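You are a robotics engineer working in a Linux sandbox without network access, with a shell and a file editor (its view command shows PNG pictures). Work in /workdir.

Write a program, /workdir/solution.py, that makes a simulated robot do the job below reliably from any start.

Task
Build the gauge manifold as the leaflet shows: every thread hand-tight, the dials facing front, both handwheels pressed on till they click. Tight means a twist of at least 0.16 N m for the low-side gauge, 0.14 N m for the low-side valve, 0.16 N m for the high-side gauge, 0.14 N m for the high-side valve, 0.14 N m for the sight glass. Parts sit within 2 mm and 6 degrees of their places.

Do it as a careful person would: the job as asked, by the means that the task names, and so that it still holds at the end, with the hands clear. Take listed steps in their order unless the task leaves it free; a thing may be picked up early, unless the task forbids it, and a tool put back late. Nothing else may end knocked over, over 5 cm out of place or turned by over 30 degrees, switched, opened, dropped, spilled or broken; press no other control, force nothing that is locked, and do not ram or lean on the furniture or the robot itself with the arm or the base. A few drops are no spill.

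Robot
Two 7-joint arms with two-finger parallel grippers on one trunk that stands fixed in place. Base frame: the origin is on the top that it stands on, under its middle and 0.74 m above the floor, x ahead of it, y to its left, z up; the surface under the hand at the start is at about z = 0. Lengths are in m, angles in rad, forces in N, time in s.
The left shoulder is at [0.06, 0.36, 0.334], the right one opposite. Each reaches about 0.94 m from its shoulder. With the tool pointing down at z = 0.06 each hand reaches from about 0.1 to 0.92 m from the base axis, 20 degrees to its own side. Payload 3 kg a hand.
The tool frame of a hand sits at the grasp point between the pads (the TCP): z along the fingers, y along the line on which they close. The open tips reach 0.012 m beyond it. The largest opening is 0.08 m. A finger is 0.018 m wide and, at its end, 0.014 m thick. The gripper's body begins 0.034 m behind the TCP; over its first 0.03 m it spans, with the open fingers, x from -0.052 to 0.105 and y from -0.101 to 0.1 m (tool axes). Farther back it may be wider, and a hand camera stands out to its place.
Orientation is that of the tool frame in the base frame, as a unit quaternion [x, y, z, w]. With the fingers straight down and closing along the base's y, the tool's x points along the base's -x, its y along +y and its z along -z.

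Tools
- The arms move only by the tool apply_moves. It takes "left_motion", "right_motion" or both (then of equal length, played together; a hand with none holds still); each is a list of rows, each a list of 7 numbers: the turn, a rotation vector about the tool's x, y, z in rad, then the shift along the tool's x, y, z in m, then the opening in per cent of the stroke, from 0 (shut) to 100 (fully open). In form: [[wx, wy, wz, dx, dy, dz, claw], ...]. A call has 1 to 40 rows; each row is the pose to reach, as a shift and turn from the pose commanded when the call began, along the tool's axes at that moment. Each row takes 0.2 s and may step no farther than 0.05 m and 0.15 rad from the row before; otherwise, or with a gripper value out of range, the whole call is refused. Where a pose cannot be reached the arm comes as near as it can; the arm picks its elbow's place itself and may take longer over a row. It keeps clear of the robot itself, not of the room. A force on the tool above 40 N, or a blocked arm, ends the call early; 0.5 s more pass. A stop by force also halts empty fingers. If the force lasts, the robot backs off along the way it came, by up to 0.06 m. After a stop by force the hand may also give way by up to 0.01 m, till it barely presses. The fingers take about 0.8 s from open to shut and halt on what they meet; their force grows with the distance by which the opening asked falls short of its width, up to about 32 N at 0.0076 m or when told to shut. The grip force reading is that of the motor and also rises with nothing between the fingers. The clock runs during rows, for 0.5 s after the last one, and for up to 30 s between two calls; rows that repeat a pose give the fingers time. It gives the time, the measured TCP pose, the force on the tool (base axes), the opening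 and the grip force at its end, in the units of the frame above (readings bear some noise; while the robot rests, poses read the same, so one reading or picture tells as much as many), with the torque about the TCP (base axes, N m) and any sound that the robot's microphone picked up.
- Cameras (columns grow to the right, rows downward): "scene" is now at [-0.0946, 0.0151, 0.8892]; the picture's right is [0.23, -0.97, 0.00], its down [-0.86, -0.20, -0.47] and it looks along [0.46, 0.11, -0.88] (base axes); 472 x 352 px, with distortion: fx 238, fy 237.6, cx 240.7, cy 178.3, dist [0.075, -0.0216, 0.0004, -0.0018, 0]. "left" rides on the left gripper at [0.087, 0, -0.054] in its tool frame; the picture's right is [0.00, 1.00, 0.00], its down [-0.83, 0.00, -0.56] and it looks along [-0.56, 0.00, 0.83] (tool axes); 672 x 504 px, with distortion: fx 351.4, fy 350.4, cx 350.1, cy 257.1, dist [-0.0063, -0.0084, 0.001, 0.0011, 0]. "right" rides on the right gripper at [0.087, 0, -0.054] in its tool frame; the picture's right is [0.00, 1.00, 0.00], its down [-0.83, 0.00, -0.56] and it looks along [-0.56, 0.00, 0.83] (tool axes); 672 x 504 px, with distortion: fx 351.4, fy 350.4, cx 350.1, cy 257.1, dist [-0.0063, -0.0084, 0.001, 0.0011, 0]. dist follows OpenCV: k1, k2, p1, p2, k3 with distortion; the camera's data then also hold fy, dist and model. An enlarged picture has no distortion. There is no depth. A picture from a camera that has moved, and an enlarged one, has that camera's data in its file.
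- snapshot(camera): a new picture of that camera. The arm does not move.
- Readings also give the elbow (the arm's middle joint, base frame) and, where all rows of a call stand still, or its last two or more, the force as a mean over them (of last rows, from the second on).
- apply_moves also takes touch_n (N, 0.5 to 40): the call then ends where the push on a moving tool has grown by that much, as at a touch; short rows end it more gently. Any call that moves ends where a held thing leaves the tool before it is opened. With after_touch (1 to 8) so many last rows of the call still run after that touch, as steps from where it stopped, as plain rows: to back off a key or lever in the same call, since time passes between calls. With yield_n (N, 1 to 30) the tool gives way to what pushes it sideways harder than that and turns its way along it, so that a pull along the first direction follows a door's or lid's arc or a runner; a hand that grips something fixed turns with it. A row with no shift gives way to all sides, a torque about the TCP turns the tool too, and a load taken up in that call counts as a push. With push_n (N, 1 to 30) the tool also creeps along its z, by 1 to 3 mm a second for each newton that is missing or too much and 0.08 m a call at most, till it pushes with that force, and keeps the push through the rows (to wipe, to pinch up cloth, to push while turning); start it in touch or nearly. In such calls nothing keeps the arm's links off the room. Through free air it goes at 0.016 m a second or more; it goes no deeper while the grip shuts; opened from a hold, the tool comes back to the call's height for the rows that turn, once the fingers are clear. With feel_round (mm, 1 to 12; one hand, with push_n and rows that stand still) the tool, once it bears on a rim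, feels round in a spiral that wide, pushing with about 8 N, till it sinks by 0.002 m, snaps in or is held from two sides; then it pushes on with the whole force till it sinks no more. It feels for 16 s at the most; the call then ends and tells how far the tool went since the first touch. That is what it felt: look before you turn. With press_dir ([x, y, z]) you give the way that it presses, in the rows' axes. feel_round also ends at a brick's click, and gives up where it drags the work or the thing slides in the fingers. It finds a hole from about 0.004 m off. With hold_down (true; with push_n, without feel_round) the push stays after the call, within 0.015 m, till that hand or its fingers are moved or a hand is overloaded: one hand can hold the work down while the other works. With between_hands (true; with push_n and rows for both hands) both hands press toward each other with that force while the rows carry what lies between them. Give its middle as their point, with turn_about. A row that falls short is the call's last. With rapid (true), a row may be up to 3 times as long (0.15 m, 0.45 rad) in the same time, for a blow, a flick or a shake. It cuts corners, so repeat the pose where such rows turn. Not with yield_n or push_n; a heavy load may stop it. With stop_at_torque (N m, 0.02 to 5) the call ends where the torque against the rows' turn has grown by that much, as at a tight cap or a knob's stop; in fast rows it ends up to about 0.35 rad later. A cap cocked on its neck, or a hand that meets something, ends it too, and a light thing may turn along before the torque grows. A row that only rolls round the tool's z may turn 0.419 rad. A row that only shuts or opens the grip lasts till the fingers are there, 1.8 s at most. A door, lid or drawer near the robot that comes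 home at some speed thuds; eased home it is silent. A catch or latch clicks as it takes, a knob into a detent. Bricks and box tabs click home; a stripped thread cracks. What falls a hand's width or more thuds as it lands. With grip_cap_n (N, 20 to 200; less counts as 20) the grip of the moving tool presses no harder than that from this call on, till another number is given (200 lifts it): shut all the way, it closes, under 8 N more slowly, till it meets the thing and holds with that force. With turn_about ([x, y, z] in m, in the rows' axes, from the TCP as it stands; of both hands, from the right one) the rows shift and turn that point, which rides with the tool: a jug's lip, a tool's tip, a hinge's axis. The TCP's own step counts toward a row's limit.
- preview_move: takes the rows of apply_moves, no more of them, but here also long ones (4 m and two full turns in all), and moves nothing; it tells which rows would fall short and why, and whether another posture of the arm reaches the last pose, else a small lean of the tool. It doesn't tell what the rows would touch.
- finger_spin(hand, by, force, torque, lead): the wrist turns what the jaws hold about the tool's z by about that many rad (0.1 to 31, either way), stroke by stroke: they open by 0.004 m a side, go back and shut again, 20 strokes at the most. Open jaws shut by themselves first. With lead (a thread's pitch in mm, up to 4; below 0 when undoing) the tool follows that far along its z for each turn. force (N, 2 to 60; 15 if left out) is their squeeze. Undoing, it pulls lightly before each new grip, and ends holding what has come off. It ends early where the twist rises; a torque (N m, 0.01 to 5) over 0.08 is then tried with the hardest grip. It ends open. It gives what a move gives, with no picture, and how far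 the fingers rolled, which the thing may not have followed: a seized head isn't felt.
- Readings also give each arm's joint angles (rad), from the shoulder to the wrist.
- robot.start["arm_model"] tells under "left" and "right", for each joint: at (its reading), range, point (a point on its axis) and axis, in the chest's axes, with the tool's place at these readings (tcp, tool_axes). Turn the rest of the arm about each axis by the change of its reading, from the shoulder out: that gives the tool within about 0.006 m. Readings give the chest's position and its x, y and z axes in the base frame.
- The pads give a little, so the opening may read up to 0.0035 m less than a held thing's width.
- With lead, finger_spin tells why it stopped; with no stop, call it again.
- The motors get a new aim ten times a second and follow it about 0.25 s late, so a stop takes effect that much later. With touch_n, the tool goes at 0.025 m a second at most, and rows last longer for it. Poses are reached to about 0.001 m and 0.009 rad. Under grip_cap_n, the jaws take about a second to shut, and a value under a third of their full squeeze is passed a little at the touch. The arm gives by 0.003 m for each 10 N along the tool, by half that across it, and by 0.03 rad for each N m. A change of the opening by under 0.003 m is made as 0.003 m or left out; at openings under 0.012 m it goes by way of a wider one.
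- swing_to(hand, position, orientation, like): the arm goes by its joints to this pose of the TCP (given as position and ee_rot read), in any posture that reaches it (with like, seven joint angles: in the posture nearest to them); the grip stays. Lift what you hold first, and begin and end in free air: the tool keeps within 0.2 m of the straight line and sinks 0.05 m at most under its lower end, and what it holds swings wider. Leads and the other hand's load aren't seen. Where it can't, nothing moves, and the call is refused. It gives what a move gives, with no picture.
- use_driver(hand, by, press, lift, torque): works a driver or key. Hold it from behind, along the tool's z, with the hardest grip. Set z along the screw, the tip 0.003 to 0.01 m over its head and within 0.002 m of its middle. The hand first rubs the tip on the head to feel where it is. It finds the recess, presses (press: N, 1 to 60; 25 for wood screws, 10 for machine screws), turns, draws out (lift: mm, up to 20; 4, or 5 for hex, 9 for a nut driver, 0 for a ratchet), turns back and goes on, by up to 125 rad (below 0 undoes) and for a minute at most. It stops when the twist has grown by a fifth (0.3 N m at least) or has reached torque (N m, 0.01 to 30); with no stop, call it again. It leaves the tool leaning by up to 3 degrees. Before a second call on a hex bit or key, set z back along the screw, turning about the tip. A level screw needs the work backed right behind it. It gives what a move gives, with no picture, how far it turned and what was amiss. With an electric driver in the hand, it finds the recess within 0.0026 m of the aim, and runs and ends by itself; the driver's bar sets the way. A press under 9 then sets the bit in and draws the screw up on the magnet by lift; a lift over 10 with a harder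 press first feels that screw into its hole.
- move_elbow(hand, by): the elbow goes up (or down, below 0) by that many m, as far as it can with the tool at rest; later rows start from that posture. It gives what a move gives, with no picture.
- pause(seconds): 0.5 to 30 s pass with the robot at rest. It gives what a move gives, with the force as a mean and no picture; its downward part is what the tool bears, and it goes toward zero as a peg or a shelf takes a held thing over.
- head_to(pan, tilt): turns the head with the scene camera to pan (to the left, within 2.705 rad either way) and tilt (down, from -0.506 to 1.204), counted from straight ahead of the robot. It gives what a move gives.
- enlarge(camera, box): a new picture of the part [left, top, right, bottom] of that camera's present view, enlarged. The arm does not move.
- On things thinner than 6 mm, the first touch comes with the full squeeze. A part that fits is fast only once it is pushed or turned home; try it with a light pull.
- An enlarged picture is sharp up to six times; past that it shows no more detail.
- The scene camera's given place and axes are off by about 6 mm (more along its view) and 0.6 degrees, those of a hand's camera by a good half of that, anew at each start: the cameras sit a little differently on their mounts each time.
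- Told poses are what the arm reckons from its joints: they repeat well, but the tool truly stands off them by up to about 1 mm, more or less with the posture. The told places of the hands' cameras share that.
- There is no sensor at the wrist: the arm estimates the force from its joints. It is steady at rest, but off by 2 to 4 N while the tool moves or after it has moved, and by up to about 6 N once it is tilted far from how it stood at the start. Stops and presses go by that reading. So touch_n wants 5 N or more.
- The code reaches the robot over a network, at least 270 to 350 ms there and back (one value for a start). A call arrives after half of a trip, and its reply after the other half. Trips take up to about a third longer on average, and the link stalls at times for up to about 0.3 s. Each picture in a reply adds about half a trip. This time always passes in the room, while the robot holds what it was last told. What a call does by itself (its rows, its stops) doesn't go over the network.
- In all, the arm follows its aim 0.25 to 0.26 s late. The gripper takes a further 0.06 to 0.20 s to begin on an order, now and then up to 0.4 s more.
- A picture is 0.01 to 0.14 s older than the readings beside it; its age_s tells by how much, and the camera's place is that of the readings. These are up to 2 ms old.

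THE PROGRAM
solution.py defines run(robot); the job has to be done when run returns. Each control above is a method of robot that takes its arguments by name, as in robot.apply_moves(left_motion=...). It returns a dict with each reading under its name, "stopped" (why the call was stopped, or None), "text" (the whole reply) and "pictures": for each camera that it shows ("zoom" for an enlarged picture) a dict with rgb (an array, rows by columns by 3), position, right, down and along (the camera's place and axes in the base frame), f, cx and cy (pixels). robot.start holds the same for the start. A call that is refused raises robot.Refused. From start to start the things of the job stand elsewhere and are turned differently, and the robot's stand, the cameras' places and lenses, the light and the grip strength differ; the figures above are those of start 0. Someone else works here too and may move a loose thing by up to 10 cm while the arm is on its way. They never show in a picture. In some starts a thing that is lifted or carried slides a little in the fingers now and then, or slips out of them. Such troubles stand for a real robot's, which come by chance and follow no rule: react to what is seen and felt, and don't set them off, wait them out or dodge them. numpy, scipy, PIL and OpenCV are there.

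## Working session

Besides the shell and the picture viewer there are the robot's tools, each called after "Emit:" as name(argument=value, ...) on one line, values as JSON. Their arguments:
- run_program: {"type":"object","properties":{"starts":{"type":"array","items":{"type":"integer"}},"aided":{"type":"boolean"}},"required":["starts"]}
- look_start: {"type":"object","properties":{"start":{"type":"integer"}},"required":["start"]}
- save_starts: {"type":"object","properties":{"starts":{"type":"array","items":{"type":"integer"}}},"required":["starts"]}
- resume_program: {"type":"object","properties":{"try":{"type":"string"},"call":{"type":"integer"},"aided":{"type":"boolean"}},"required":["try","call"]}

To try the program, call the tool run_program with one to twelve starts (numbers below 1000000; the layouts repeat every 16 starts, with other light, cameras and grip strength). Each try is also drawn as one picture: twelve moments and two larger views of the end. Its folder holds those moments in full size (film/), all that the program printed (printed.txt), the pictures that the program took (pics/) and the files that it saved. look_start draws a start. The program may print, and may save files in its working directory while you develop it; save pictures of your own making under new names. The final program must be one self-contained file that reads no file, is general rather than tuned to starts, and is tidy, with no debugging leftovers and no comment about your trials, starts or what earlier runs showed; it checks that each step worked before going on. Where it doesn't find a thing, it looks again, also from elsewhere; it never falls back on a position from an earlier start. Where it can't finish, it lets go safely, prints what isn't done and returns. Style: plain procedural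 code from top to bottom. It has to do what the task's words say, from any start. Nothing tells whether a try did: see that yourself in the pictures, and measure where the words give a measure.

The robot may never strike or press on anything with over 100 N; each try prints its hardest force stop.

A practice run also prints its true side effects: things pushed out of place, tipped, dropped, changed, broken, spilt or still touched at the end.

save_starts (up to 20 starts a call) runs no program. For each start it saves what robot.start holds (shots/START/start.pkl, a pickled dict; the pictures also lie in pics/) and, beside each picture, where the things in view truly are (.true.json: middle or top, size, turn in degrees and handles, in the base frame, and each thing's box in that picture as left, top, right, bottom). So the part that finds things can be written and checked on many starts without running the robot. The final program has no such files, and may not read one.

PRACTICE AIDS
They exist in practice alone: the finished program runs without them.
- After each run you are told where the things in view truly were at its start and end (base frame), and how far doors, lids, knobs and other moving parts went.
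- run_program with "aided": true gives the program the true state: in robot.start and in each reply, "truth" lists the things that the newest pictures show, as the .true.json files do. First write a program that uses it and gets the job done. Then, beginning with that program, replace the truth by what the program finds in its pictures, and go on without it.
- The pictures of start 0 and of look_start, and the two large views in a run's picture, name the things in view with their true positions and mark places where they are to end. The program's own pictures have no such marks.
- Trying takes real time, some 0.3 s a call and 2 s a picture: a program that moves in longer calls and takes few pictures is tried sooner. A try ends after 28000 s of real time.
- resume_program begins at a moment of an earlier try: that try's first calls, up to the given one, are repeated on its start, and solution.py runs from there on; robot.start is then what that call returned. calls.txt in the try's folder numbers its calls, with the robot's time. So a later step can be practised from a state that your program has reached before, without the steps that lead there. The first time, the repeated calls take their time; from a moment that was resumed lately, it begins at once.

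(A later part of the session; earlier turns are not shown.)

```bash
cd /workdir; cat sol/c_vision.py
```

```text
# ---------------------------------------------------------------- pictures

def camera_in(picture):
    axes = np.transpose([picture["right"], picture["down"], picture["along"]])
    return frame(picture["position"], Rotation.from_matrix(axes).as_rotvec())


def photograph(camera, points=None, tiles=(1, 1)):
    """An enlarged picture that takes in the points (all of the view if none), joined from so many tiles."""
    lens = S["lens"][camera]
    limit = np.array(lens["rgb"].shape[1::-1])
    low, high = np.zeros(2), limit
    if points is not None:
        local = apply(inv(tool(camera) @ S["mount"][camera] if camera in HANDS else camera_in(lens)), points)
        flat = np.clip(local[:, :2] / np.maximum(local[:, 2:], 0.01), -1, 1)
        pixels = flat * (1 + lens["dist"][0] * (flat ** 2).sum(1, keepdims=True)) * lens["f"] + (lens["cx"], lens["cy"])
        low, high = np.clip(pixels.min(0), 0, limit), np.clip(pixels.max(0), 0, limit)
    size = limit * np.clip(((high - low) / tiles / limit).max() * (1.06 if max(tiles) > 1 else 1), 1 / 6, 1)
    shots = []
    for place in itertools.product(*map(range, tiles)):
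        corner = np.clip(low + (high - low) * (np.array(place) + 0.5) / tiles - size / 2, 0, limit - size)
        shots.append(call("enlarge", camera=camera, box=np.r_[corner, corner + size].astype(int))["pictures"]["zoom"])
    f = shots[0]["f"]
    centre = np.max([np.array([shot["cx"], shot["cy"]]) * f / shot["f"] for shot in shots], 0)
    shifts = [centre - np.array([shot["cx"], shot["cy"]]) * f / shot["f"] for shot in shots]
    rgb = np.zeros(np.r_[np.max(shifts, 0)[::-1] + shots[0]["rgb"].shape[:2], 3].astype(int), np.uint8)
    for shot, shift in zip(shots, shifts):
        cv2.warpAffine(np.ascontiguousarray(shot["rgb"]), np.c_[np.eye(2) * f / shot["f"], shift], rgb.shape[1::-1], rgb,
                       borderMode=cv2.BORDER_TRANSPARENT)
    picture = dict(camera=camera, told=camera_in(shots[0]), f=f, centre=centre, rgb=rgb)
    return dict(picture, hues=hues_in(picture))


def camera_of(picture):
    return picture["told"] @ S["fix"][picture["camera"]]


def project(camera, picture, points):
    local = (points - camera[:3, 3]) @ camera[:3, :3]
    return local[..., :2] / np.maximum(local[..., 2:], 0.01) * picture["f"] + picture["centre"]


def hues_in(picture):
    """How surely each pixel is red, blue or brass, after the greys are made neutral; the base plate's teal is no blue."""
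    image = cv2.GaussianBlur(picture["rgb"].astype(np.float32), (0, 0), 0.7)
    few = image[::4, ::4].reshape(-1, 3)
    greys = few[(np.ptp(few, axis=1) < 0.3 * few.max(1)) & (few.max(1) > 40) & (few.max(1) < 240)]
    gain = np.median(greys.mean(1, keepdims=True) / greys, axis=0) if len(greys) else np.ones(3)
    r, g, b = np.moveaxis(image * np.float32(gain), 2, 0)
    red = np.clip(((r - np.maximum(g, b)) / (r + 12) - 0.25) / 0.16, 0, 1)
    blue = np.clip(((b - np.maximum(r, g)) / (b + 12) - 0.17) / 0.16, 0, 1)
    brass = np.clip(((np.minimum(r, g) - b) / (np.maximum(r, g) + 12) - 0.13) / 0.1, 0, 1)
    if "bench" in S:
        plate = cv2.fillConvexPoly(np.zeros_like(blue), outline(camera_of(picture), picture, corners_of(placed(S["bench"], MANIFOLD[:1]))), 1)
        teal = np.clip((cv2.GaussianBlur(g - r, (0, 0), 1) / np.maximum(cv2.GaussianBlur(b - r, (0, 0), 1), 1) - 0.35) / 0.05, 0, 1)
        blue *= 1 - teal * cv2.dilate(plate, np.ones((9, 9)))
    return dict(red=red, blue=blue, brass=brass * (1 - red))


def outline(camera, picture, points):
    """The convex hull, in pixels, of a solid's corners; what lies behind the camera is cut off."""
    depth = (points - camera[:3, 3]) @ camera[:3, 2] - 0.03
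    ahead, behind = depth > 0, depth <= 0
    share = depth[ahead, None] / (depth[ahead, None] - depth[behind])
    cuts = points[ahead, None] + share[..., None] * (points[behind] - points[ahead, None])
    pixels = project(camera, picture, np.vstack([points[ahead], cuts.reshape(-1, 3)]))
    return cv2.convexHull(np.int32(np.round(pixels))) if len(pixels) else np.full((1, 1, 2), -9)


# ---------------------------------------------------------------- finding the bench and the leaflet

def rims(tops, holes):
    """Points on the rims of rectangles and holes, each with the level direction that leads off the top."""
    points, outward = [], []
    for x0, x1, y0, y1, z in tops:
        corners = np.array([(x0, y0, z), (x1, y0, z), (x1, y1, z), (x0, y1, z), (x0, y0, z)])
        for a, b in zip(corners, corners[1:]):
            for share in np.linspace(0.15, 0.85, 12 if norm(b - a) > 0.1 else 4):
                points.append(a + share * (b - a))
                outward.append(np.cross(b - a, Z) / norm(b - a))
    for x, y, z, radius in holes:
        for spoke in about(Z, np.arange(0, 360, 30))[:, :3, 0]:
            points.append((x, y, z) + radius * spoke)
            outward.append(-spoke)
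    return np.array(points), np.array(outward)


def best_contrast(picture, poses, points, outward):
    """Of many poses, the one at which the picture is most surely brighter inside the given rim than outside."""
    light = cv2.GaussianBlur(np.log(picture["rgb"][..., :2].mean(2, dtype=np.float32) + 10), (0, 0), 1)
    scores = []
    for some in np.array_split(poses, len(poses) // 4000 + 1):
        inner, outer = (cv2.remap(light, np.float32(project(camera_of(picture), picture, apply(some, points + offset * outward))),
                                  None, cv2.INTER_LINEAR, borderMode=cv2.BORDER_REPLICATE) for offset in (-0.0035, 0.0035))
        scores.append(np.clip(inner - outer, -0.25, 0.25).mean(1) / 0.25)
    scores = np.concatenate(scores)
    return poses[scores.argmax()], scores.max()


def grid(xs, ys, yaws=(0,)):
    x, y, yaw = np.reshape(np.meshgrid(xs, ys, yaws), (3, -1))
    return frame(np.c_[x, y, 0 * x], np.outer(np.radians(yaw), Z))


def find_bench(picture, poses):
    pose, score = best_contrast(picture, poses, *rims(TOPS[1:], HOLES))
    return pose if score > 0.3 else None


def find_leaflet(picture):
    up = about(Y, 29)[:3, 2]
    points = [Y * y for y in np.linspace(-0.2, 0.2, 20)] + [Y * side * 0.21 + up * z for side in (-1, 1) for z in np.linspace(0.01, 0.1, 8)]
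    poses = S["bench"] @ grid(np.arange(0.08, 0.24, 0.003), np.arange(-0.15, 0.15, 0.004), np.arange(-12, 12.1, 1))
    pose, score = best_contrast(picture, poses, np.array(points), np.array([-up] * 20 + [-Y] * 8 + [Y] * 8))
    return pose if score > 0.5 else None


def edges_near(picture, bench, reach):
    """Where the picture shows the bench's rims, sought so many pixels across each: pixels, normals, which were found."""
    if "smooth" not in picture:
        picture["smooth"] = np.sqrt(gaussian_filter(picture["rgb"].astype(float), (0.7, 0.7, 0)) + 5)
    points, outward = rims(TOPS, HOLES)
    pixels = project(camera_of(picture), picture, apply(bench, points))
    ahead = project(camera_of(picture), picture, apply(bench, points + 1e-4 * np.cross(Z, outward))) - pixels
    normals = ahead[:, ::-1] * (1, -1) / norm(ahead, axis=1)[:, None]
    steps = np.arange(-reach - 0.5, reach + 0.51, 0.25)
    line = pixels[:, None] + steps[:, None] * normals[:, None]
    values = np.stack([map_coordinates(picture["smooth"][..., c], line.T[::-1], order=1, mode="nearest").T for c in range(3)], 2)
    slope, steps = norm(values[:, 4:] - values[:, :-4], axis=2), steps[2:-2]
    peak = (slope * np.exp(-(steps / reach) ** 2 / 2)).argmax(1)
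    height = slope[np.arange(len(slope)), peak]
    weight = np.maximum(slope - 0.7 * height[:, None], 0) * (np.abs(steps - steps[peak, None]) < 1.6)
    offset = (weight * steps).sum(1) / (weight.sum(1) + 1e-9)
    inside = (pixels > 5).all(1) & (pixels < np.array(picture["rgb"].shape[1::-1]) - 5).all(1)
    return pixels + offset[:, None] * normals, normals, inside & (height > 0.3)


def align_cameras(pictures):
    """Fits the bench's pose and each camera's seat on its mount to the rims in the pictures; returns the misfit in pixels."""
    cameras = sorted({picture["camera"] for picture in pictures})
    spread = np.r_[0.05, 0.05, 0.0005, np.concatenate([np.repeat([0.002, 0.004], 3) * (1 if c in HANDS else 2) for c in cameras])]
    points, rough, values = rims(TOPS, HOLES)[0], S["bench"], np.zeros(len(spread))
    nearby = np.arange(-0.03, 0.0301, 0.0015)
    guesses = [best_contrast(picture, rough @ grid(nearby, nearby), *rims(TOPS[1:], HOLES))[0] for picture in pictures]

    def misfit(values, edges, tolerance):
        S["bench"] = rough @ frame((*values[:2], 0), Z * values[2])
        S["fix"].update({camera: frame(*values[3 + 6 * i:9 + 6 * i].reshape(2, 3)) for i, camera in enumerate(cameras)})
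        seen = apply(S["bench"], points)
        misses = np.concatenate([((project(camera_of(picture), picture, seen) - pixels) * normals).sum(1)[found]
                                 for picture, (pixels, normals, found) in zip(pictures, edges)])
        return np.r_[np.sign(misses) * tolerance * np.sqrt(np.log1p((misses / tolerance) ** 2)), values / spread]

    for reach, tolerances in ((4, (30, 3, 1)), (4, (1,)), (3, (0.7,)), (2, (0.5,)), (2, (0.5,))):
        edges = [edges_near(picture, guess, reach) for picture, guess in zip(pictures, guesses)]
        for tolerance in tolerances:
            values = least_squares(misfit, values, args=(edges, tolerance), x_scale=1e-3).x
        left_over = misfit(values, edges, 30)
        guesses = [S["bench"]] * len(pictures)
    return np.median(np.abs(left_over))


# ---------------------------------------------------------------- fitting a part's shape to pictures

def trusted(camera, picture, shape, name, points):
    """For a part's colour and for brass: how far each pixel counts, as other things may hide it or share that colour."""
    trust = np.ones((2,) + shape, np.float32)
    for pose, half, corners, is_round, paint in things(name):
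        local = apply(inv(pose), points)
        touch = np.clip(local, -half, half)
        if is_round:
            touch[:, :2] = local[:, :2] * np.minimum(1, half[0] / (norm(local[:, :2], axis=1)[:, None] + 1e-9))
        hides = (((apply(inv(pose), camera[None, :3, 3]) - touch) * (local - touch)).sum(1) < 0).any()
        likely = {PARTS[name][1]: [0, 1], "brass": [1, 0], "teal": [0.5, 1], "mirror": [0.3, 0.3], "any": [0.3, 0.3]}
        weights = [0, 0] if hides and paint != "any" else likely.get(paint)
        if weights:
            mask, polygon = np.zeros(shape, np.uint8), outline(camera, picture, apply(pose, corners))
            cv2.fillConvexPoly(mask, polygon, 1)
            cv2.polylines(mask, [polygon], True, 1, 3)
            if paint == "mirror" and not hides:
                cv2.fillConvexPoly(mask, outline(camera, picture, apply(pose, corners[1::2])), 0)
            trust[:, mask > 0] = np.minimum(trust[:, mask > 0], np.float32(weights)[:, None])
    return trust


def cut_out(picture, name, pose, span, pixels):
    """A square piece of a picture, span metres wide, as a camera aimed at the part would see it."""
    camera, points = camera_of(picture), visible_middles(name, pose)
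    ray = heart_of(name, pose) - camera[:3, 3]
    side = np.cross(camera[:3, 1], ray)
    aimed = camera.copy()
    aimed[:3, :3] = np.transpose([v / norm(v) for v in (side, np.cross(ray, side), ray)])
    piece = dict(camera=aimed, f=pixels * norm(ray) / span, centre=np.full(2, (pixels - 1) / 2))
    fine = (np.arange(3 * pixels) - (3 * pixels - 1) / 2) / 3 / piece["f"]
    source = np.float32(project(camera, picture, apply(aimed, np.dstack(np.meshgrid(fine, fine, 1)))))
    colour, brass, inside = (cv2.resize(cv2.remap(layer, source, None, cv2.INTER_LINEAR), (pixels, pixels), interpolation=cv2.INTER_AREA)
                             for layer in (picture["hues"][PARTS[name][1]], picture["hues"]["brass"], np.float32(picture["rgb"].any(2))))
    piece["seen"] = np.stack([colour * (PARTS[name][1] != "brass"), brass])
    piece["trust"] = trusted(aimed, piece, (pixels, pixels), name, points) * (inside > 0.99)
    piece["grid"] = np.float32(np.vstack([np.indices((pixels, pixels))[::-1].reshape(2, -1), np.ones(pixels ** 2)]))
    return piece


def heart_of(name, pose):
    """The middle of the part's length."""
    return pose[:3, 3] + pose[:3, 2] * corners_of(kind_of(name)["shape"])[:, 2].max() / 2


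def floor_under(name, pose):
    """The height below which a part that stands in a hole is hidden."""
    for x, y, z, _ in HOLES:
        foot = (inv(S["bench"]) @ pose)[:3, 3] - (x, y, z)
        if tilt_of(pose) < 15 and norm(foot[:2]) < 0.006 and -0.014 < foot[2] < 0:
            return z + S["bench"][2, 3]
    return -1


def visible_middles(name, pose):
    middles = apply(pose, np.array([solid[0][:3, 3] for solid in kind_of(name)["shape"]]))
    middles[:, 2] = np.maximum(middles[:, 2], floor_under(name, pose) + 0.004)
    return middles


def draw(piece, name, pose, floor=-1):
    """The part's colour and brass as the piece would show them."""
    camera, image = piece["camera"], np.zeros((2, piece["grid"].shape[1]), np.float32)
    for place, _, corners, _, paint in sorted(placed(pose, kind_of(name)["shape"]), key=lambda s: -norm(s[0][:3, 3] - camera[:3, 3])):
        points = apply(place, corners)
        points[:, 2] = np.maximum(points[:, 2], floor)
        hull = cv2.convexHull(np.float32(project(camera, piece, points)))[:, 0]
        normals = (np.roll(hull, -1, 0) - hull)[:, ::-1] * np.float32([1, -1])
        normals /= norm(normals, axis=1)[:, None] + 1e-9
        cover = np.clip(0.5 - (np.c_[normals, -(normals * hull).sum(1)] @ piece["grid"]).max(0), 0, 1)
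        image += cover * (np.float32([[paint == "colour"], [paint == "brass"]]) - image)
    return image.reshape(piece["seen"].shape)


def likeness(piece, name, pose):
    """From 0 to 1: how well the piece agrees with the part in that pose, in and just round its outline."""
    model = draw(piece, name, pose, floor_under(name, pose))
    near = cv2.dilate(model.max(0), np.ones((9, 9))) * piece["trust"]
    hidden = max(0.3 * model.sum() - (model * near).sum(), 0)
    return 1 - ((near * np.abs(model - piece["seen"])).sum() + hidden) / ((near * (model + piece["seen"])).sum() + hidden + 1e-6)


def refine(name, pose, pictures, spread, axes=np.eye(3)):
    """Shifts and turns a pose till the part fits the pictures; returns it and its likeness in each picture.

    The spread tells how far it is expected to be off: along the axes in metres, then round them in radians.
    """
    size, heart, floor = kind_of(name)["size"], heart_of(name, pose), floor_under(name, pose)
    pieces = [cut_out(picture, name, pose, 1.15 * size, 80) for picture in pictures]
    units = np.r_[np.full(3, size / 150), np.full(3, 0.02)]

    def posed(values):
        return frame(heart + axes @ values[:3], axes @ values[3:]) @ frame(-heart) @ pose

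    def misfit(values, blur):
        layers = [layer for piece in pieces for layer in piece["trust"] * (draw(piece, name, posed(values), floor) - piece["seen"])]
        return np.concatenate([np.sqrt(blur) * cv2.GaussianBlur(layer, (0, 0), blur)[::2, ::2].ravel() for layer in layers] + [values / spread])

    values = np.zeros(6)
    for blur in (5, 2.5, 1.2):
        now = misfit(values, blur)
        for _ in range(6):
            slopes = np.transpose([misfit(values + unit, blur) - now for unit in np.diag(units)])
            step = -np.linalg.solve(slopes.T @ slopes + 1e-3 * np.eye(6), slopes.T @ now)
            trials = [(values + share * step * units, misfit(values + share * step * units, blur)) for share in (0.5, 1, 2)]
            best, then = min(trials, key=lambda trial: trial[1] @ trial[1])
            gained = 1 - (then @ then) / (now @ now + 1e-9)
            if gained > 0:
                values, now = best, then
            if gained < 0.01:
                break
    return posed(values), [likeness(piece, name, posed(values)) for piece in pieces]


def swivelled(name, pose, pictures):
    """A gauge's pose, turned about its dial's axis till its stem fits the pictures best."""
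    pieces = [cut_out(picture, name, pose, 1.25 * kind_of(name)["size"], 80) for picture in pictures]
    angles = np.arange(-180, 180, 6)
    poses = pose @ DIAL @ about(Z, angles) @ inv(DIAL)
    misfits = [sum((piece["trust"] * np.abs(draw(piece, name, turned, floor_under(name, pose)) - piece["seen"]))[1].sum() for piece in pieces)
               for turned in poses]
    return poses[np.argmin(misfits + 0.04 * np.abs(angles) + 1000 * (poses[:, 2, 3] < -0.004))]


def lying(name, pose):
    """The pose raised or lowered till the part touches the table."""
    return along(Z, S["bench"][2, 3] - apply(pose, corners_of(kind_of(name)["shape"]))[:, 2].min()) @ pose


def guess_poses(name, near, pictures, slack):
    """The likeliest ways in which the part may rest within slack of a pose, going by the pictures."""
    kind, heart = kind_of(name), heart_of(name, near)
    pieces = [cut_out(picture, name, near, kind["size"] + 2 * slack, 64) for picture in pictures]
    shift = int(64 * slack / (kind["size"] + 2 * slack))
    gains = [np.pad(np.dstack(piece["trust"] * (2 * piece["seen"] - 1)), ((shift, shift), (shift, shift), (0, 0))) for piece in pieces]
    guesses = []
    for rest in kind["rests"]:
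        upright = abs(rest[2, 2]) > 0.99 and PARTS[name][0] != "gauge"
        for yaw in (0, 30) if upright else range(0, 360, 15):
            pose = about(Z, yaw) @ rest
            pose = frame(heart - heart_of(name, pose)) @ pose
            weight = np.outer(Z, Z) * 0.02
            pull, score = weight @ heart_of(name, lying(name, pose)), 0
            for piece, gain in zip(pieces, gains):
                match = cv2.matchTemplate(gain, np.dstack(draw(piece, name, pose)), cv2.TM_CCORR)
                _, peak, _, place = cv2.minMaxLoc(match)
                ray = piece["camera"][:3, :3] @ np.r_[np.array(place) - shift, piece["f"]]
                across = np.eye(3) - np.outer(ray, ray) / (ray @ ray)
                weight, pull, score = weight + across, pull + across @ piece["camera"][:3, 3], score + peak
            guesses.append((score, frame(np.linalg.solve(weight, pull) - heart) @ pose))
    chosen = []
    for _, pose in sorted(guesses, key=lambda guess: -guess[0]):
        if len(chosen) < 4 and all(norm(turn_of(inv(pose) @ taken)) > 0.5 for taken in chosen):
            chosen.append(pose)
    return chosen


def best_fit(name, guesses, pictures, spread, axes=np.eye(3)):
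    """The pose in which the part fits the pictures best, and its likeness; the first guess wins a near tie."""
    poses, scores = zip(*(refine(name, guess, pictures, spread, axes) for guess in guesses))
    best = np.argmax(np.mean(scores, 1) + 0.012 * (np.arange(len(poses)) == 0))
    return poses[best], np.mean(scores[best])


def measure(name, near, pictures):
    """A part's pose from pictures of two sides, and its likeness in each; it stands straight unless they show that it leans."""
    spread = [0.01] * 3 + [0.3] * 3
    pose, score = best_fit(name, guess_poses(name, near, pictures, 0.02) + [near], pictures, spread)
    for _ in range(2):
        heart = frame(heart_of(name, pose))
        guesses = heart @ frame(turn=np.vstack([0 * Z, around(0, 0.6)])[:7 if 0.5 < score < 0.9 else 1]) @ inv(heart) @ pose
        if PARTS[name][0] == "gauge":
            guesses = [swivelled(name, guess, pictures) for guess in guesses]
        pose, score = best_fit(name, guesses, pictures, spread)
    pose, scores = refine(name, pose, pictures, [0.005] * 3 + [0.15] * 3)
    if tilt_of(pose) < 15:
        middle = DIAL[:3, 3] if PARTS[name][0] == "gauge" else heart_of(name, np.eye(4))
        straight = frame(apply(pose, middle[None])[0], np.radians(yaw_of(pose)) * Z) @ frame(-middle)
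        straight, likenesses = refine(name, straight, pictures, [0.005] * 3 + [0.001, 0.001, 0.15])
        if np.mean(likenesses) > np.mean(scores) - 0.025:
            return straight, likenesses
    return pose, scores


def spot(name, picture):
    """Seeks a part anywhere on the table in one picture; returns (likeness, pose) of the candidates, the best first."""
    camera, kind = camera_of(picture), kind_of(name)
    trust = trusted(camera, picture, picture["rgb"].shape[:2], name, camera[None, :3, 3]) == 1
    colour = picture["hues"][PARTS[name][1]] * trust[0] * (PARTS[name][1] != "brass")
    marked = np.uint8((colour > 0.5) | (picture["hues"]["brass"] * trust[1] > 0.5))
    count, labels, stats, centres = cv2.connectedComponentsWithStats(cv2.morphologyEx(marked, cv2.MORPH_CLOSE, np.ones((5, 5))))
    found = []
    for blob in range(1, count):
        ray = camera[:3, :3] @ np.r_[(centres[blob] - picture["centre"]) / picture["f"], 1]
        depth = (0.015 - camera[2, 3]) / min(ray[2], -0.01)
        point = camera[:3, 3] + depth * ray
        x, y, _ = apply(inv(S["bench"]), point[None])[0]
        area = (depth / picture["f"]) ** 2 * (stats[blob, 4] if PARTS[name][1] == "brass" else colour[labels == blob].sum())
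        if area > 0.03 * kind["size"] ** 2 and -0.42 < x < 0.38 and abs(y) < 0.62:
            guesses = guess_poses(name, frame(point - heart_of(name, np.eye(4))), [picture], max(0.012, 0.5 * np.sqrt(area)))
            pose, score = best_fit(name, guesses, [picture], [0.01, 0.01, 0.001, 0.04, 0.04, 0.3])
            for mouth in racks(name):
                if tilt_of(pose) < 15 and norm(pose[:2, 3] - mouth[:2, 3]) < 0.014:
                    pose = frame(mouth[:3, 3] - 0.01 * Z, np.radians(yaw_of(pose)) * Z)
            found.append((score, pose))
    return sorted(found, key=lambda candidate: -candidate[0])
```

```bash
cd /workdir; cat sol/d_look.py sol/e_plan.py
```

```text
# ---------------------------------------------------------------- looking for things

def viewpoints(hand, points, distances, name=None):
    """Postures from which the hand's camera looks at the points of a part: (cost, posture, direction of view), the best first.

    A gauge is not looked at edge on, as that shows neither its dial nor its stem.
    """
    mount, solids = S["mount"][hand] @ S["fix"][hand], obstacles(name)
    tools = np.array([frame(points.mean(0)) @ about(Z, yaw) @ about(Y, 180 + lean) @ frame(-mount[:3, 3] - distance * mount[:3, 2])
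                      for yaw in range(0, 360, 30) for lean in (-18, 0, 18) for distance in distances])
    cameras = tools @ mount
    sights = points + np.linspace(0.02, 1, 50)[:, None, None, None] * (cameras[:, None, :3, 3] - points)
    hidden = (gap(sights, solids).min(0) < 0).mean(1)
    angles, costs = postures(hand, tools[:, None], solids)
    costs += 6 * hidden + 3 * norm(cameras[:, :3, 3] - points.mean(0), axis=1) + S["doubt"] * S["dice"].random(len(costs))
    if name and PARTS[name][0] == "gauge":
        costs += 8 * np.maximum(0.6 - np.abs(cameras[:, :3, 2] @ S["at"][name][:3, 0]), 0)
    costs[clearance(tools, hand_balls(0.08), obstacles()) < 0.03] = np.inf
    return [(costs[i], angles[i], cameras[i, :3, 2]) for i in np.argsort(costs) if np.isfinite(costs[i])]


def differing(views, count):
    """The best views that are at least 35 degrees apart."""
    chosen = []
    for view in views:
        if len(chosen) < count and all(view[2] @ taken[2] < np.cos(np.radians(35)) for taken in chosen):
            chosen.append(view)
    return chosen


def pictures_from(hand, views, points=None):
    park(other(hand))
    pictures = []
    for _, posture, _ in views:
        travel(hand, posture)
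        pictures.append(photograph(hand, points))
    return pictures


def overview():
    """The work area as the scene camera sees it, with the arms out of the way."""
    for hand in HANDS:
        park(hand)
    return photograph("scene", np.array([(x, y, 0) for x in (0.0, 0.62) for y in (-0.42, 0.56)]), (3, 2))


def set_up():
    """Finds the bench and the leaflet, aligns all three cameras on the bench, and notes where the parts lie."""
    scene = overview()
    bench = find_bench(scene, grid(np.arange(0.15, 0.5, 0.003), np.arange(-0.25, 0.35, 0.003)))
    if bench is None:
        raise Setback("the manifold is not to be seen")
    S["bench"] = bench
    S["leaflet"] = find_leaflet(scene)
    if S["leaflet"] is None:
        S["leaflet"] = bench @ along(X, 0.15)
    take_stock(scene)
    pictures = []
    for hand in HANDS:
        views = []
        for y, distance in ((0.12, 0.25), (0, 0.25), (-0.12, 0.25), (0, 0.36)):
            target = apply(bench, np.array([(0, y + side * 0.07, TOP + 0.005) for side in (-1, 0, 1)]))
            views = differing(views[-2:] + viewpoints(hand, target, [distance]), len(views[-2:]) + 1)
            pictures += pictures_from(hand, views[-1:])
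    if align_cameras(pictures + [scene]) > 0.7:
        raise Setback("the cameras could not be aligned on the manifold")
    leaflet = find_leaflet(scene)
    if leaflet is not None:
        S["leaflet"] = leaflet
    S["at"].clear()
    take_stock(scene)


def take_stock(picture):
    """Notes where the picture shows the loose parts, the large ones first."""
    for name in sorted(PARTS, key=lambda name: ("gauge", "wheel", "valve", "glass").index(PARTS[name][0])):
        if name not in S["views"]:
            found = spot(name, picture)
            if found and found[0][0] > 0.55:
                S["at"][name] = found[0][1]


def look_closely(name):
    """Measures a part's pose from two sides; tells whether it is there."""
    near = S["at"][name]
    heart, size = heart_of(name, near), kind_of(name)["size"]
    points = visible_middles(name, near) + 0.003 * Z
    offers = [(hand, differing(viewpoints(hand, points, [0.2 + size / 3, 0.33], name), 2)) for hand in HANDS]
    hand, views = min(offers, key=lambda offer: sum(view[0] for view in offer[1]) + 50 * (2 - len(offer[1])) + (offer[0] in S["parked"]))
    if not views:
        return False
    pictures = pictures_from(hand, views, around(heart, size / 2 + 0.025))
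    pose, scores = measure(name, near, pictures)
    if min(scores) < 0.5 or np.mean(scores) < 0.75:
        return False
    S["at"][name], S["views"][name] = pose, pictures
    return True


def search_pictures():
    """The overview first, then the work area piece by piece through the hands' cameras."""
    yield overview()
    for x, y in ((0.08, 0), (0.05, 0.28), (0.05, -0.25), (-0.13, 0.15), (-0.13, -0.2), (0.2, 0.42), (0.24, -0.26)):
        target = apply(S["bench"], np.array([(x, y, 0.02)]))
        offers = [(view, hand) for hand in HANDS for view in viewpoints(hand, target, [0.33, 0.42])[:1]]
        if offers:
            view, hand = min(offers, key=lambda offer: offer[0][0])
            yield pictures_from(hand, [view])[0]


def locate(name):
    """Makes sure of a part's pose, and searches for it if it is not where it was last seen."""
    if name in S["views"] or name in S["at"] and look_closely(name):
        return
    S["at"].pop(name, None)
    for picture in search_pictures():
        if picture["camera"] == "scene":
            take_stock(picture)
        for score, pose in spot(name, picture)[:2]:
            if score > 0.4:
                S["at"][name] = pose
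                if look_closely(name):
                    return
        S["at"].pop(name, None)
    raise Setback("it is not to be found")


def glance(hand, name, pose, spread, axes=np.eye(3)):
    """One picture of a part from where the hand is: the part's pose, its likeness and the picture."""
    picture = photograph(hand, around(heart_of(name, pose), kind_of(name)["size"] / 2 + 0.012))
    guesses = pose @ about(Z, [0, 20, -20] if PARTS[name][0] == "valve" else [0])
    if PARTS[name][0] == "gauge" and S["held"]:
        guesses = [along(Z, -slide) @ pose for slide in (0, 0.007, 0.014, 0.021)]
        guesses += [swivelled(name, guess, [picture]) for guess in guesses]
    return *best_fit(name, guesses, [picture], spread, axes), picture


def stands_in(name, mouth):
    """Whether the part stands in that hole, or on that stem."""
    pose = inv(mouth) @ S["at"][name]
    return tilt_of(pose) < 14 and norm(pose[:2, 3]) < 0.004 and -0.015 < pose[2, 3] < -0.002


def confirm(hand, name, pose):
    """Checks that a part which was just let go is where it was put."""
    S["at"][name] = pose
    S["views"].pop(name, None)
    seen, score, picture = glance(hand, name, pose, [0.0005, 0.0005, 0.004, 0.02, 0.02, 0.2])
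    if score > 0.7 and norm(seen[:2, 3] - pose[:2, 3]) < 0.003:
        S["at"][name], S["views"][name] = seen, [picture]
    locate(name)


# ---------------------------------------------------------------- choosing grips and places

def make_grips(kind):
    """Tool poses in the part's frame, each with the width between the pads, the opening to come with, and a cost.

    A rough grip does not hold the part square and serves only to move it about the table.
    """
    tilts, rows = range(-180, 180, 10), []
    if kind == "gauge":
        for slant, spin, tilt, back in itertools.product((-50, -35, -20, 0, 20, 35, 50), (0, 180), tilts, (0.004, 0.007, 0.012, 0.017)):
            if back < 0.008 + 0.0095 * abs(np.sin(np.radians(tilt))):
                cost = 0.4 + abs(slant) / 50 + 100 * max(back - 0.007, 0)
                rows += [(DIAL[2, 3], slant, spin, 0, tilt, back, 0.063, 0.08 - less, cost + 80 * less) for less in (0, 0.008)]
        rows += [(DIAL[2, 3], 0, spin, 0, tilt, back, 0.026, 0.044, 0) for spin in (90, 270) for tilt in tilts for back in (0.012, 0.02)]
    for (low, high, across, cost), shift, tilt, back in itertools.product(KINDS[kind].get("bands", ()), (0, -0.008, 0.008), tilts, (0.004, 0.0075)):
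        height, skews = (low + high) / 2 + shift, (0, -12, 12) if cost == shift == 0 else (0,)
        x, _, z = apply(inv(along(Z, height) @ about(Y, 180 + tilt) @ along(Z, -back)), np.outer(np.linspace(low, high, 20), Z)).T
        bearing = np.mean((np.abs(x) < 0.0085) & (np.abs(z) < 0.0105)) * (high - low)
        if bearing > 0.004:
            cost += 20 * back + 60 * abs(shift) + 200 * max(0.009 - bearing, 0)
            rows += [(height, 0, spin, skew, tilt, back, across, across + 0.015 - less, cost + 80 * less + abs(skew) / 10)
                     for spin in range(0, 360, 10) for skew in skews for less in (0, 0.007)]
    if kind == "valve":
        rows += [(0.021, 0, 0, skew, tilt, 0.005, 0.042, 0.056, 2) for skew in (-90, 90) for tilt in tilts]
    height, slant, spin, skew, tilt, back, across, opening, cost = np.transpose(rows)
    poses = along(Z, height) @ about(X, slant) @ about(Z, spin) @ about(X, skew) @ about(Y, 180 + tilt) @ along(Z, -back)
    free = np.isfinite(crowding(poses, opening, KINDS[kind]["shape"]) + crowding(poses, across + 0.007, KINDS[kind]["shape"]))
    return dict(pose=poses[free], across=across[free], opening=opening[free], cost=cost[free], rough=skew[free] != 0)


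def crowding(tools, openings, solids, least=0.0008):
    """A cost for the hand's nearness to the solids; infinite where it would come closer than the least gap."""
    costs = np.zeros(len(tools))
    for opening in np.unique(openings):
        balls, these = hand_balls(opening), openings == opening
        gaps = gap(apply(tools[these], balls[:, :3]), solids) - balls[:, 3]
        fingers, palm = gaps[:, :2 * len(FINGER)].min(1), gaps[:, 2 * len(FINGER):].min(1)
        costs[these] = np.where(gaps.min(1) < least, np.inf, 120 * np.maximum(0.006 - fingers, 0) + 120 * np.maximum(0.012 - palm, 0))
    return costs


def way_cost(tools, openings, solids, rise):
    """The cost of bringing the hand to each pose along its fingers, and of its rising from there."""
    room = placed(S["bench"], ROOM)
    costs = crowding(tools, openings, solids) + 0.3 * crowding(tools, openings, room)
    for poses, least in ((tools @ along(Z, -0.025), 0.002), (rise @ tools, 0.004), (tools @ HOVER, 0.008)):
        live = np.isfinite(costs)
        costs[live] += 0.5 * crowding(poses[live], openings[live], solids + room, least)
    return costs


def lean_cost(downward, most=72):
    lean = np.degrees(np.arccos(np.clip(downward, -1, 1)))
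    return np.where(lean > most, np.inf, 0.6 * (lean / 45) ** 2)


def cheapest(costs, count):
    order = np.argsort(costs, axis=None)[:count]
    return np.unravel_index(order[np.isfinite(costs.ravel()[order])], costs.shape)


def levelled(name, pose):
    """The pose of a round part that is not upright, turned about its own axis till its y is level."""
    if PARTS[name][0] == "gauge" or abs(pose[2, 2]) > 0.95:
        return pose
    return pose @ about(Z, np.degrees(np.arctan2(-pose[2, 1], -pose[2, 0])))


def chosen(table, which):
    return {key: column[which] for key, column in table.items()}


def place_costs(name, grips, places):
    """For each grip and place: the place's own cost and that of the hand's lean there."""
    goals = places["pose"]
    loose = [solid for part, pose in S["at"].items() if part != name and part not in S["done"] for solid in placed(pose, kind_of(part)["shape"])]
    taken = gap(apply(goals, corners_of(kind_of(name)["shape"])), loose).min(1) < 0.002
    costs = lean_cost(-grips["pose"][:, :3, 2] @ goals[:, 2, :3].T, places["lean"]) + places["cost"] + S["doubt"] * S["dice"].random(len(goals))
    return np.where(taken | np.outer(grips["rough"], places["square"]), np.inf, costs)


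def try_reach(name, hand, grips, poses, costs, count, rise):
    """Tries the cheapest pairs of a grip and a pose of the part: their grips, poses, whole costs and postures."""
    g, p = cheapest(costs + 2 * S["dice"].random(costs.shape), 12 * count)
    tools = poses[p] @ grips["pose"][g]
    totals = costs[g, p] + way_cost(tools, grips["opening"][g], things(name), rise)
    best = cheapest(totals + S["dice"].random(len(totals)), count)[0]
    ends = (tools[best] @ HOVER, rise @ tools[best])
    angles, extra = postures(hand, np.stack((tools[best],) + (ends[::-1] if rise is LIFT else ends), 1), obstacles())
    return g[best], p[best], totals[best] + extra, angles


def plan(name, start, places):
    """The best hand, grip and place to take a part from the start pose to; None if there is none.

    Without a start, the part is in the hand already.
    """
    held, goals, dice = S["held"], places["pose"], S["dice"]
    grips = S["grips"][PARTS[name][0]] if start is not None else {key: np.array([value]) for key, value in held["grip"].items()}
    costs = grips["cost"] + S["doubt"] * dice.random(len(grips["cost"]))
    if start is not None:
        picks = levelled(name, start) @ grips["pose"]
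        costs += lean_cost(-picks[:, 2, 2])
        live = np.isfinite(costs)
        costs[live] += way_cost(picks[live], grips["opening"][live], things(name), LIFT)
        live = np.isfinite(costs)
        grips, picks, costs = chosen(grips, live), picks[live], costs[live]
    costs = costs[:, None] + place_costs(name, grips, places)
    jobs, untried = [], costs.min(1)
    for batch in range(7):
        some = cheapest(untried + batch * dice.random(len(untried)), 40)[0]
        untried[some] = np.inf
        for hand in HANDS if start is not None else [held["hand"]]:
            reach = norm(goals[:, :2, 3] - S["arm"][hand]["points"][0, :2], axis=1)
            total = costs[some] + 10 * np.maximum(np.abs(reach - 0.5) - 0.15, 0) + 0.5 * (hand in S["parked"]) + S["doubt"] * dice.random()
            if start is not None:
                pick_postures, extra = postures(hand, np.stack([picks[some], LIFT @ picks[some], picks[some] @ HOVER], 1), obstacles())
                total += extra[:, None]
            for g, p, cost, posture in zip(*try_reach(name, hand, chosen(grips, some), goals, total, 100, ABOVE)):
                jobs.append(dict(cost=cost, hand=hand, grip=chosen(grips, some[g]), pick=None if start is None else pick_postures[g],
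                                 put=posture, goal=goals[p], depth=places["depth"][p]))
        if any(job["cost"] < places["cost"].min() + 3 + 2 * batch for job in jobs):
            break
    return min((job for job in jobs if np.isfinite(job["cost"])), key=lambda job: job["cost"], default=None)


def onward_costs(name, poses, places):
    """For each of many poses, what it would cost to take the part from there to one of the places."""
    results = np.full(len(poses), np.inf)
    rests = np.unique(poses[:, 2].round(4), axis=0, return_inverse=True)[1].ravel()
    for rest in range(rests.max() + 1):
        these, grips = np.flatnonzero(rests == rest), S["grips"][PARTS[name][0]]
        picks = poses[these[0]] @ grips["pose"]
        costs = grips["cost"] + lean_cost(-picks[:, 2, 2]) + crowding(picks, grips["opening"], ROOM[:1])
        grips, costs = chosen(grips, np.isfinite(costs)), costs[np.isfinite(costs)]
        costs = costs[:, None] + place_costs(name, grips, places)
        for hand in HANDS:
            g, _, totals, _ = try_reach(name, hand, grips, places["pose"], costs, 200, ABOVE)
            order = np.argsort(totals)
            best = order[np.sort(np.unique(g[order], return_index=True)[1])[:5]]
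            _, p, totals, _ = try_reach(name, hand, chosen(grips, g[best]), poses[these], np.tile(totals[best, None], len(these)), 300, LIFT)
            np.minimum.at(results, these[p], totals)
    return results


def places_in(name, mouths, yaws=range(0, 360, 15), lean=72):
    """The part's poses part way into these holes."""
    depth = min(kind_of(name)["sink"], 0.006)
    poses = np.array([mouth @ frame(-depth * Z, np.radians(yaw) * Z) for mouth in mouths for yaw in yaws])
    return dict(pose=poses, cost=np.zeros(len(poses)), depth=np.full(len(poses), depth),
                lean=np.full(len(poses), lean), square=np.full(len(poses), True))


def spare_places(name):
    """The part's poses on free patches of the table, the roomiest and handiest at the least cost, and in the racks."""
    kind = kind_of(name)
    points = (S["bench"] @ grid(np.arange(-0.22, 0.13, 0.015), np.arange(-0.3, 0.5, 0.015)))[:, :3, 3]
    room = np.minimum(gap(points + 0.01 * Z, things(name)) - kind["size"] / 2, points[:, 0] - 0.12)
    patches = []
    for i in np.argsort(-np.minimum(room, 0.06) + 0.1 * norm(points - S["bench"][:3, 3], axis=1)):
        if room[i] > 0.008 and len(patches) < 16 and all(norm(points[i] - points[j]) > 0.075 for j in patches):
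            patches.append(i)
    rows = []
    for i, yaw, (rank, rest) in itertools.product(patches, range(0, 360, 30), enumerate(kind["rests"][:3 if PARTS[name][0] == "gauge" else 2])):
        pose = about(Z, yaw) @ rest
        cost = 2 * rank + 20 * max(0.06 - room[i], 0) + 6 * max(norm(points[i] - S["bench"][:3, 3]) - 0.25, 0)
        rows.append((lying(name, frame(points[i] - heart_of(name, pose)) @ pose), cost, 0, 72, rank > 0))
    places = dict(zip(("pose", "cost", "depth", "lean", "square"), map(np.array, zip(*rows))))
    if racks(name):
        in_racks = places_in(name, racks(name))
        places = {key: np.concatenate([places[key], in_racks[key]]) for key in places}
    if name in S["at"]:
        places["cost"][norm(places["pose"][:, :3, 3] - S["at"][name][:3, 3], axis=1) < 0.05] = np.inf
    return places


def plan_over(name, height, opening, sweeps):
    """A hand, a posture and a tool pose straight over the part's place from which the tool can roll by one of the sweeps; or None."""
    tools = S["bench"] @ frame(PARTS[name][2][:2] + (height,)) @ about(Y, 180) @ about(Z, np.arange(0, 360, 15))
    crowd = way_cost(tools, np.full(len(tools), opening), things(name), ABOVE)
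    offers = []
    for rank, sweep in enumerate(sweeps):
        costs = np.max([np.roll(crowd, -k) for k in range(sweep // 15 + 1)], 0) + 0.4 * rank
        chains = np.stack([tools @ about(Z, sweep * share) for share in (0.5, 1, 0.5, 0)] + [tools @ HOVER], 1)
        for hand in HANDS:
            angles, extra = postures(hand, chains, obstacles(name))
            total = costs + extra + 0.5 * (hand in S["parked"]) + S["doubt"] * S["dice"].random(len(costs))
            offers.append((total.min(), hand, angles[total.argmin()], tools[total.argmin()], np.radians(sweep)))
    best = min(offers, key=lambda offer: offer[0])
    return best[1:] if np.isfinite(best[0]) else None
```

```bash
cd /workdir; cat dev/hooks.py dev/build.sh dev/pr.sh dev/ed.py; ls runs | tail -20; for k in 21 24 27 1 2 4; do echo == $k; grep -c . runs/029_start$k/log.txt; grep '!!' runs/029_start$k/log.txt; tail -1 runs/029_start$k/calls.txt; done
```

```text
# ======== development hooks ========
import pickle as _pk, time as _tm, sys as _sys
np.set_printoptions(precision=4, suppress=True, linewidth=170)
_D = dict(n=0, pics=0, truth={}, cpu=0)
_print = print
def _log(*a):
    with open('log.txt', 'a') as f: _print(f"[{S['reply']['time_s']:.0f}s #{_D['n']}]", *a, file=f)
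def print(*a):
    _log('!!', *a)
    if len(a) == 1: _print(*a)
_call = call
def call(control, **k):
    _D['n'] += 1
    q0 = joints(k['hand']) if control == 'swing_to' else None
    try: r = _call(control, **k)
    except Setback as e:
        _D['n'] -= 1; _log('  REFUSED', e, 'from', joints(k['hand']) if 'hand' in k else '', tool(k['hand'])[:3,3] if 'hand' in k else '', 'to', k.get('like'), k.get('position')); raise
    for t in r.get('truth') or []: _D['truth'][t['name']] = t
    if q0 is not None and (r.get('stopped') or np.abs(joints(k['hand']) - k['like']).max() > 0.12):
        _log('  SWING off', k['hand'], q0.round(2), 'like', np.round(k['like'], 2), 'got', joints(k['hand']).round(2))
    heard = [l for l in r['text'].splitlines() if 'heard' in l]
    if r.get('stopped') or heard or 'feel_round' in k:
        h = k.get('hand') or ('left' if 'left_motion' in k else 'right')
        _log('  stop', control, {a: b for a, b in k.items() if a in ('touch_n', 'push_n', 'feel_round', 'stop_at_torque')}, str(r['stopped']).split(':')[-1][:60], heard, 'z', r[h+'_position'][2], 'w', r[h+'_gripper_width'], 'F', r[h+'_wrist_force'])
    return r
_photo = photograph
def photograph(*a, **k):
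    p = _photo(*a, **k); _D['pics'] += 1; p['id'] = _D['pics']; p['truth'] = dict(_D['truth'])
    st = {k: S.get(k) for k in ('bench', 'leaflet', 'at', 'fix', 'held', 'done', 'mount')}
    _pk.dump(dict({k: v for k, v in p.items() if k != 'hues'}, state=st, q={h: joints(h) for h in HANDS}, tools={h: tool(h) for h in HANDS}), open(f"p{_D['pics']:03d}.pkl", 'wb'))
    return p
def _err(name, pose):
    t = _D['truth'].get(name); s = f"at {heart_of(name, pose)} tilt {tilt_of(pose):.0f}"
    return s + (f" ERR {((heart_of(name, pose) - t['centre'])*1000).round(1)} ttilt {t['tilt']} tyaw {t['yaw']}" if t else '') + f" yaw {yaw_of(pose):.0f}"
def _wrap(fn, say):
    def w(*a, **k):
        t = _tm.process_time(); r = fn(*a, **k); m = say(r, *a)
        if m is not None: _log(fn.__name__, m, f'cpu {_tm.process_time()-t:.1f}')
        return r
    globals()[fn.__name__] = w
_wrap(align_cameras, lambda r, p: f"misfit {r:.2f} bench {S['bench'][:3,3]} yaw {yaw_of(S['bench']):.2f} " + ' '.join(f"{c} {(np.r_[f[:3,3], turn_of(f)]*1000).round(1)}" for c, f in S['fix'].items()))
_wrap(find_leaflet, lambda r, p: 'None' if r is None else f"{r[:3,3]} {yaw_of(r):.1f}")
_wrap(take_stock, lambda r, p: f"p{p['id']}" + ''.join(f"\n      {n} {_err(n, q)}" for n, q in S['at'].items() if n not in S['views']))
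_wrap(measure, lambda r, n, near, p: f"{n} p{_D['pics']} scores {np.round(r[1],2)} " + _err(n, r[0]))
_wrap(glance, lambda r, h, n, *a: f"{n} p{_D['pics']} {r[1]:.2f} " + _err(n, r[0]) + f" moved {((heart_of(n, r[0])-heart_of(n, a[0]))*1000).round(1)}")
_wrap(plan, lambda r, n, s, p: f"{n} None" if r is None else f"{n} {r['hand']} cost {r['cost']:.1f} lean {180-tilt_of((levelled(n,s) if s is not None else r['goal']) @ r['grip']['pose']):.0f}/{180-tilt_of(r['goal'] @ r['grip']['pose']):.0f} across {r['grip']['across']} open {r['grip']['opening']:.3f} gc {r['grip']['cost']:.1f} goal {r['goal'][:3,3]}")
_wrap(plan_over, lambda r, n, *a: f"{n} {r[0]} sweep {np.degrees(r[3]):.0f}")
_wrap(pick_up, lambda r, n, j: f"{n} p{_D['pics']} scores {np.round(_D['sc'],2)} w {width(j['hand'])}")
_wrap(lower_into, lambda r, g, d: f"{r} depth {g[2,3]+d-(tool(S['held']['hand']) @ S['held']['pose'])[2,3]:.4f} off {(((tool(S['held']['hand']) @ S['held']['pose'])[:2,3]-g[:2,3])*1000).round(1)}")
_wrap(screw_in, lambda r, n: f"{n} turned {S['turned'][n]/2/PI:.2f}")
_wrap(install, lambda r, n: f"{n} DONE")
_refine = refine
def refine(*a, **k):
    r = _refine(*a, **k); _D['po'], _D['sc'] = r; return r
#!/bin/bash
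cd /workdir; cat sol/[a-f]_*.py > solution.py
if [ "$1" != final ]; then cat dev/hooks.py >> solution.py; for f in "$@"; do cat dev/$f >> solution.py; done; fi
python -c "import ast;ast.parse(open('solution.py').read())"; wc -l solution.py
#!/bin/bash
# pr.sh RUN : shortened log
d=$(ls -d /workdir/runs/${1}* | tail -1); f=$d/log.txt; [ -f $f ] || f=$d/printed.txt
sed 's/the force on the tool changed by as much as was asked; the/touch/; s/the torque grew by the amount asked; the commanded pose is/torque/; s/it sank and bears again, or is held from two sides; the com/sank/; s/the twist at the wrist rose to the torque asked for/tight/; s/apply_moves //; s/ cpu [0-9.]*//; s/-side//g; s/ \[\] / /; s/  */ /g; s/handwheel/wheel/' $f | cut -c1-${2:-170}
def sub(f,old,new):
    s=open(f).read(); assert s.count(old)==1,(f,old,s.count(old)); open(f,'w').write(s.replace(old,new))
def between(f,a,b,new):
    s=open(f).read(); i=s.index(a); j=s.index(b,i); open(f,'w').write(s[:i]+new+s[j:])
A,B,C,D,E,F=['/workdir/sol/'+n+'.py' for n in 'a_model b_arm c_vision d_look e_plan f_task'.split()]
023_start0
023_start9
024_start9
025_start9
026_start3
026_start9
027_start0
027_start10
027_start11
027_start3
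027_start5
027_start8
028_start3
028_start9
029_start1
029_start2
029_start21
029_start24
029_start27
029_start4
== 21
170
[252s #108] !! low-side valve - it is no longer where it was
[1017s #477] !! The gauge manifold is built.
477 1017.4 s swing_to
== 24
81
250 527.5 s swing_to
== 27
164
[1070s #544] !! The gauge manifold is built.
544 1070.5 s swing_to
== 1
164
[216s #92] !! low-side valve - it slipped out of the fingers
[1078s #514] !! The gauge manifold is built.
515 1078.5 s swing_to
== 2
139
[926s #445] !! The gauge manifold is built.
445 925.9 s swing_to
== 4
186
[93s #36] !! sight glass - it is no longer where it was
[798s #414] !! high-side handwheel - it sits badly in the fingers
[833s #433] !! high-side handwheel - it sits badly in the fingers
[1169s #601] !! The gauge manifold is built.
601 1169.2 s swing_to
```

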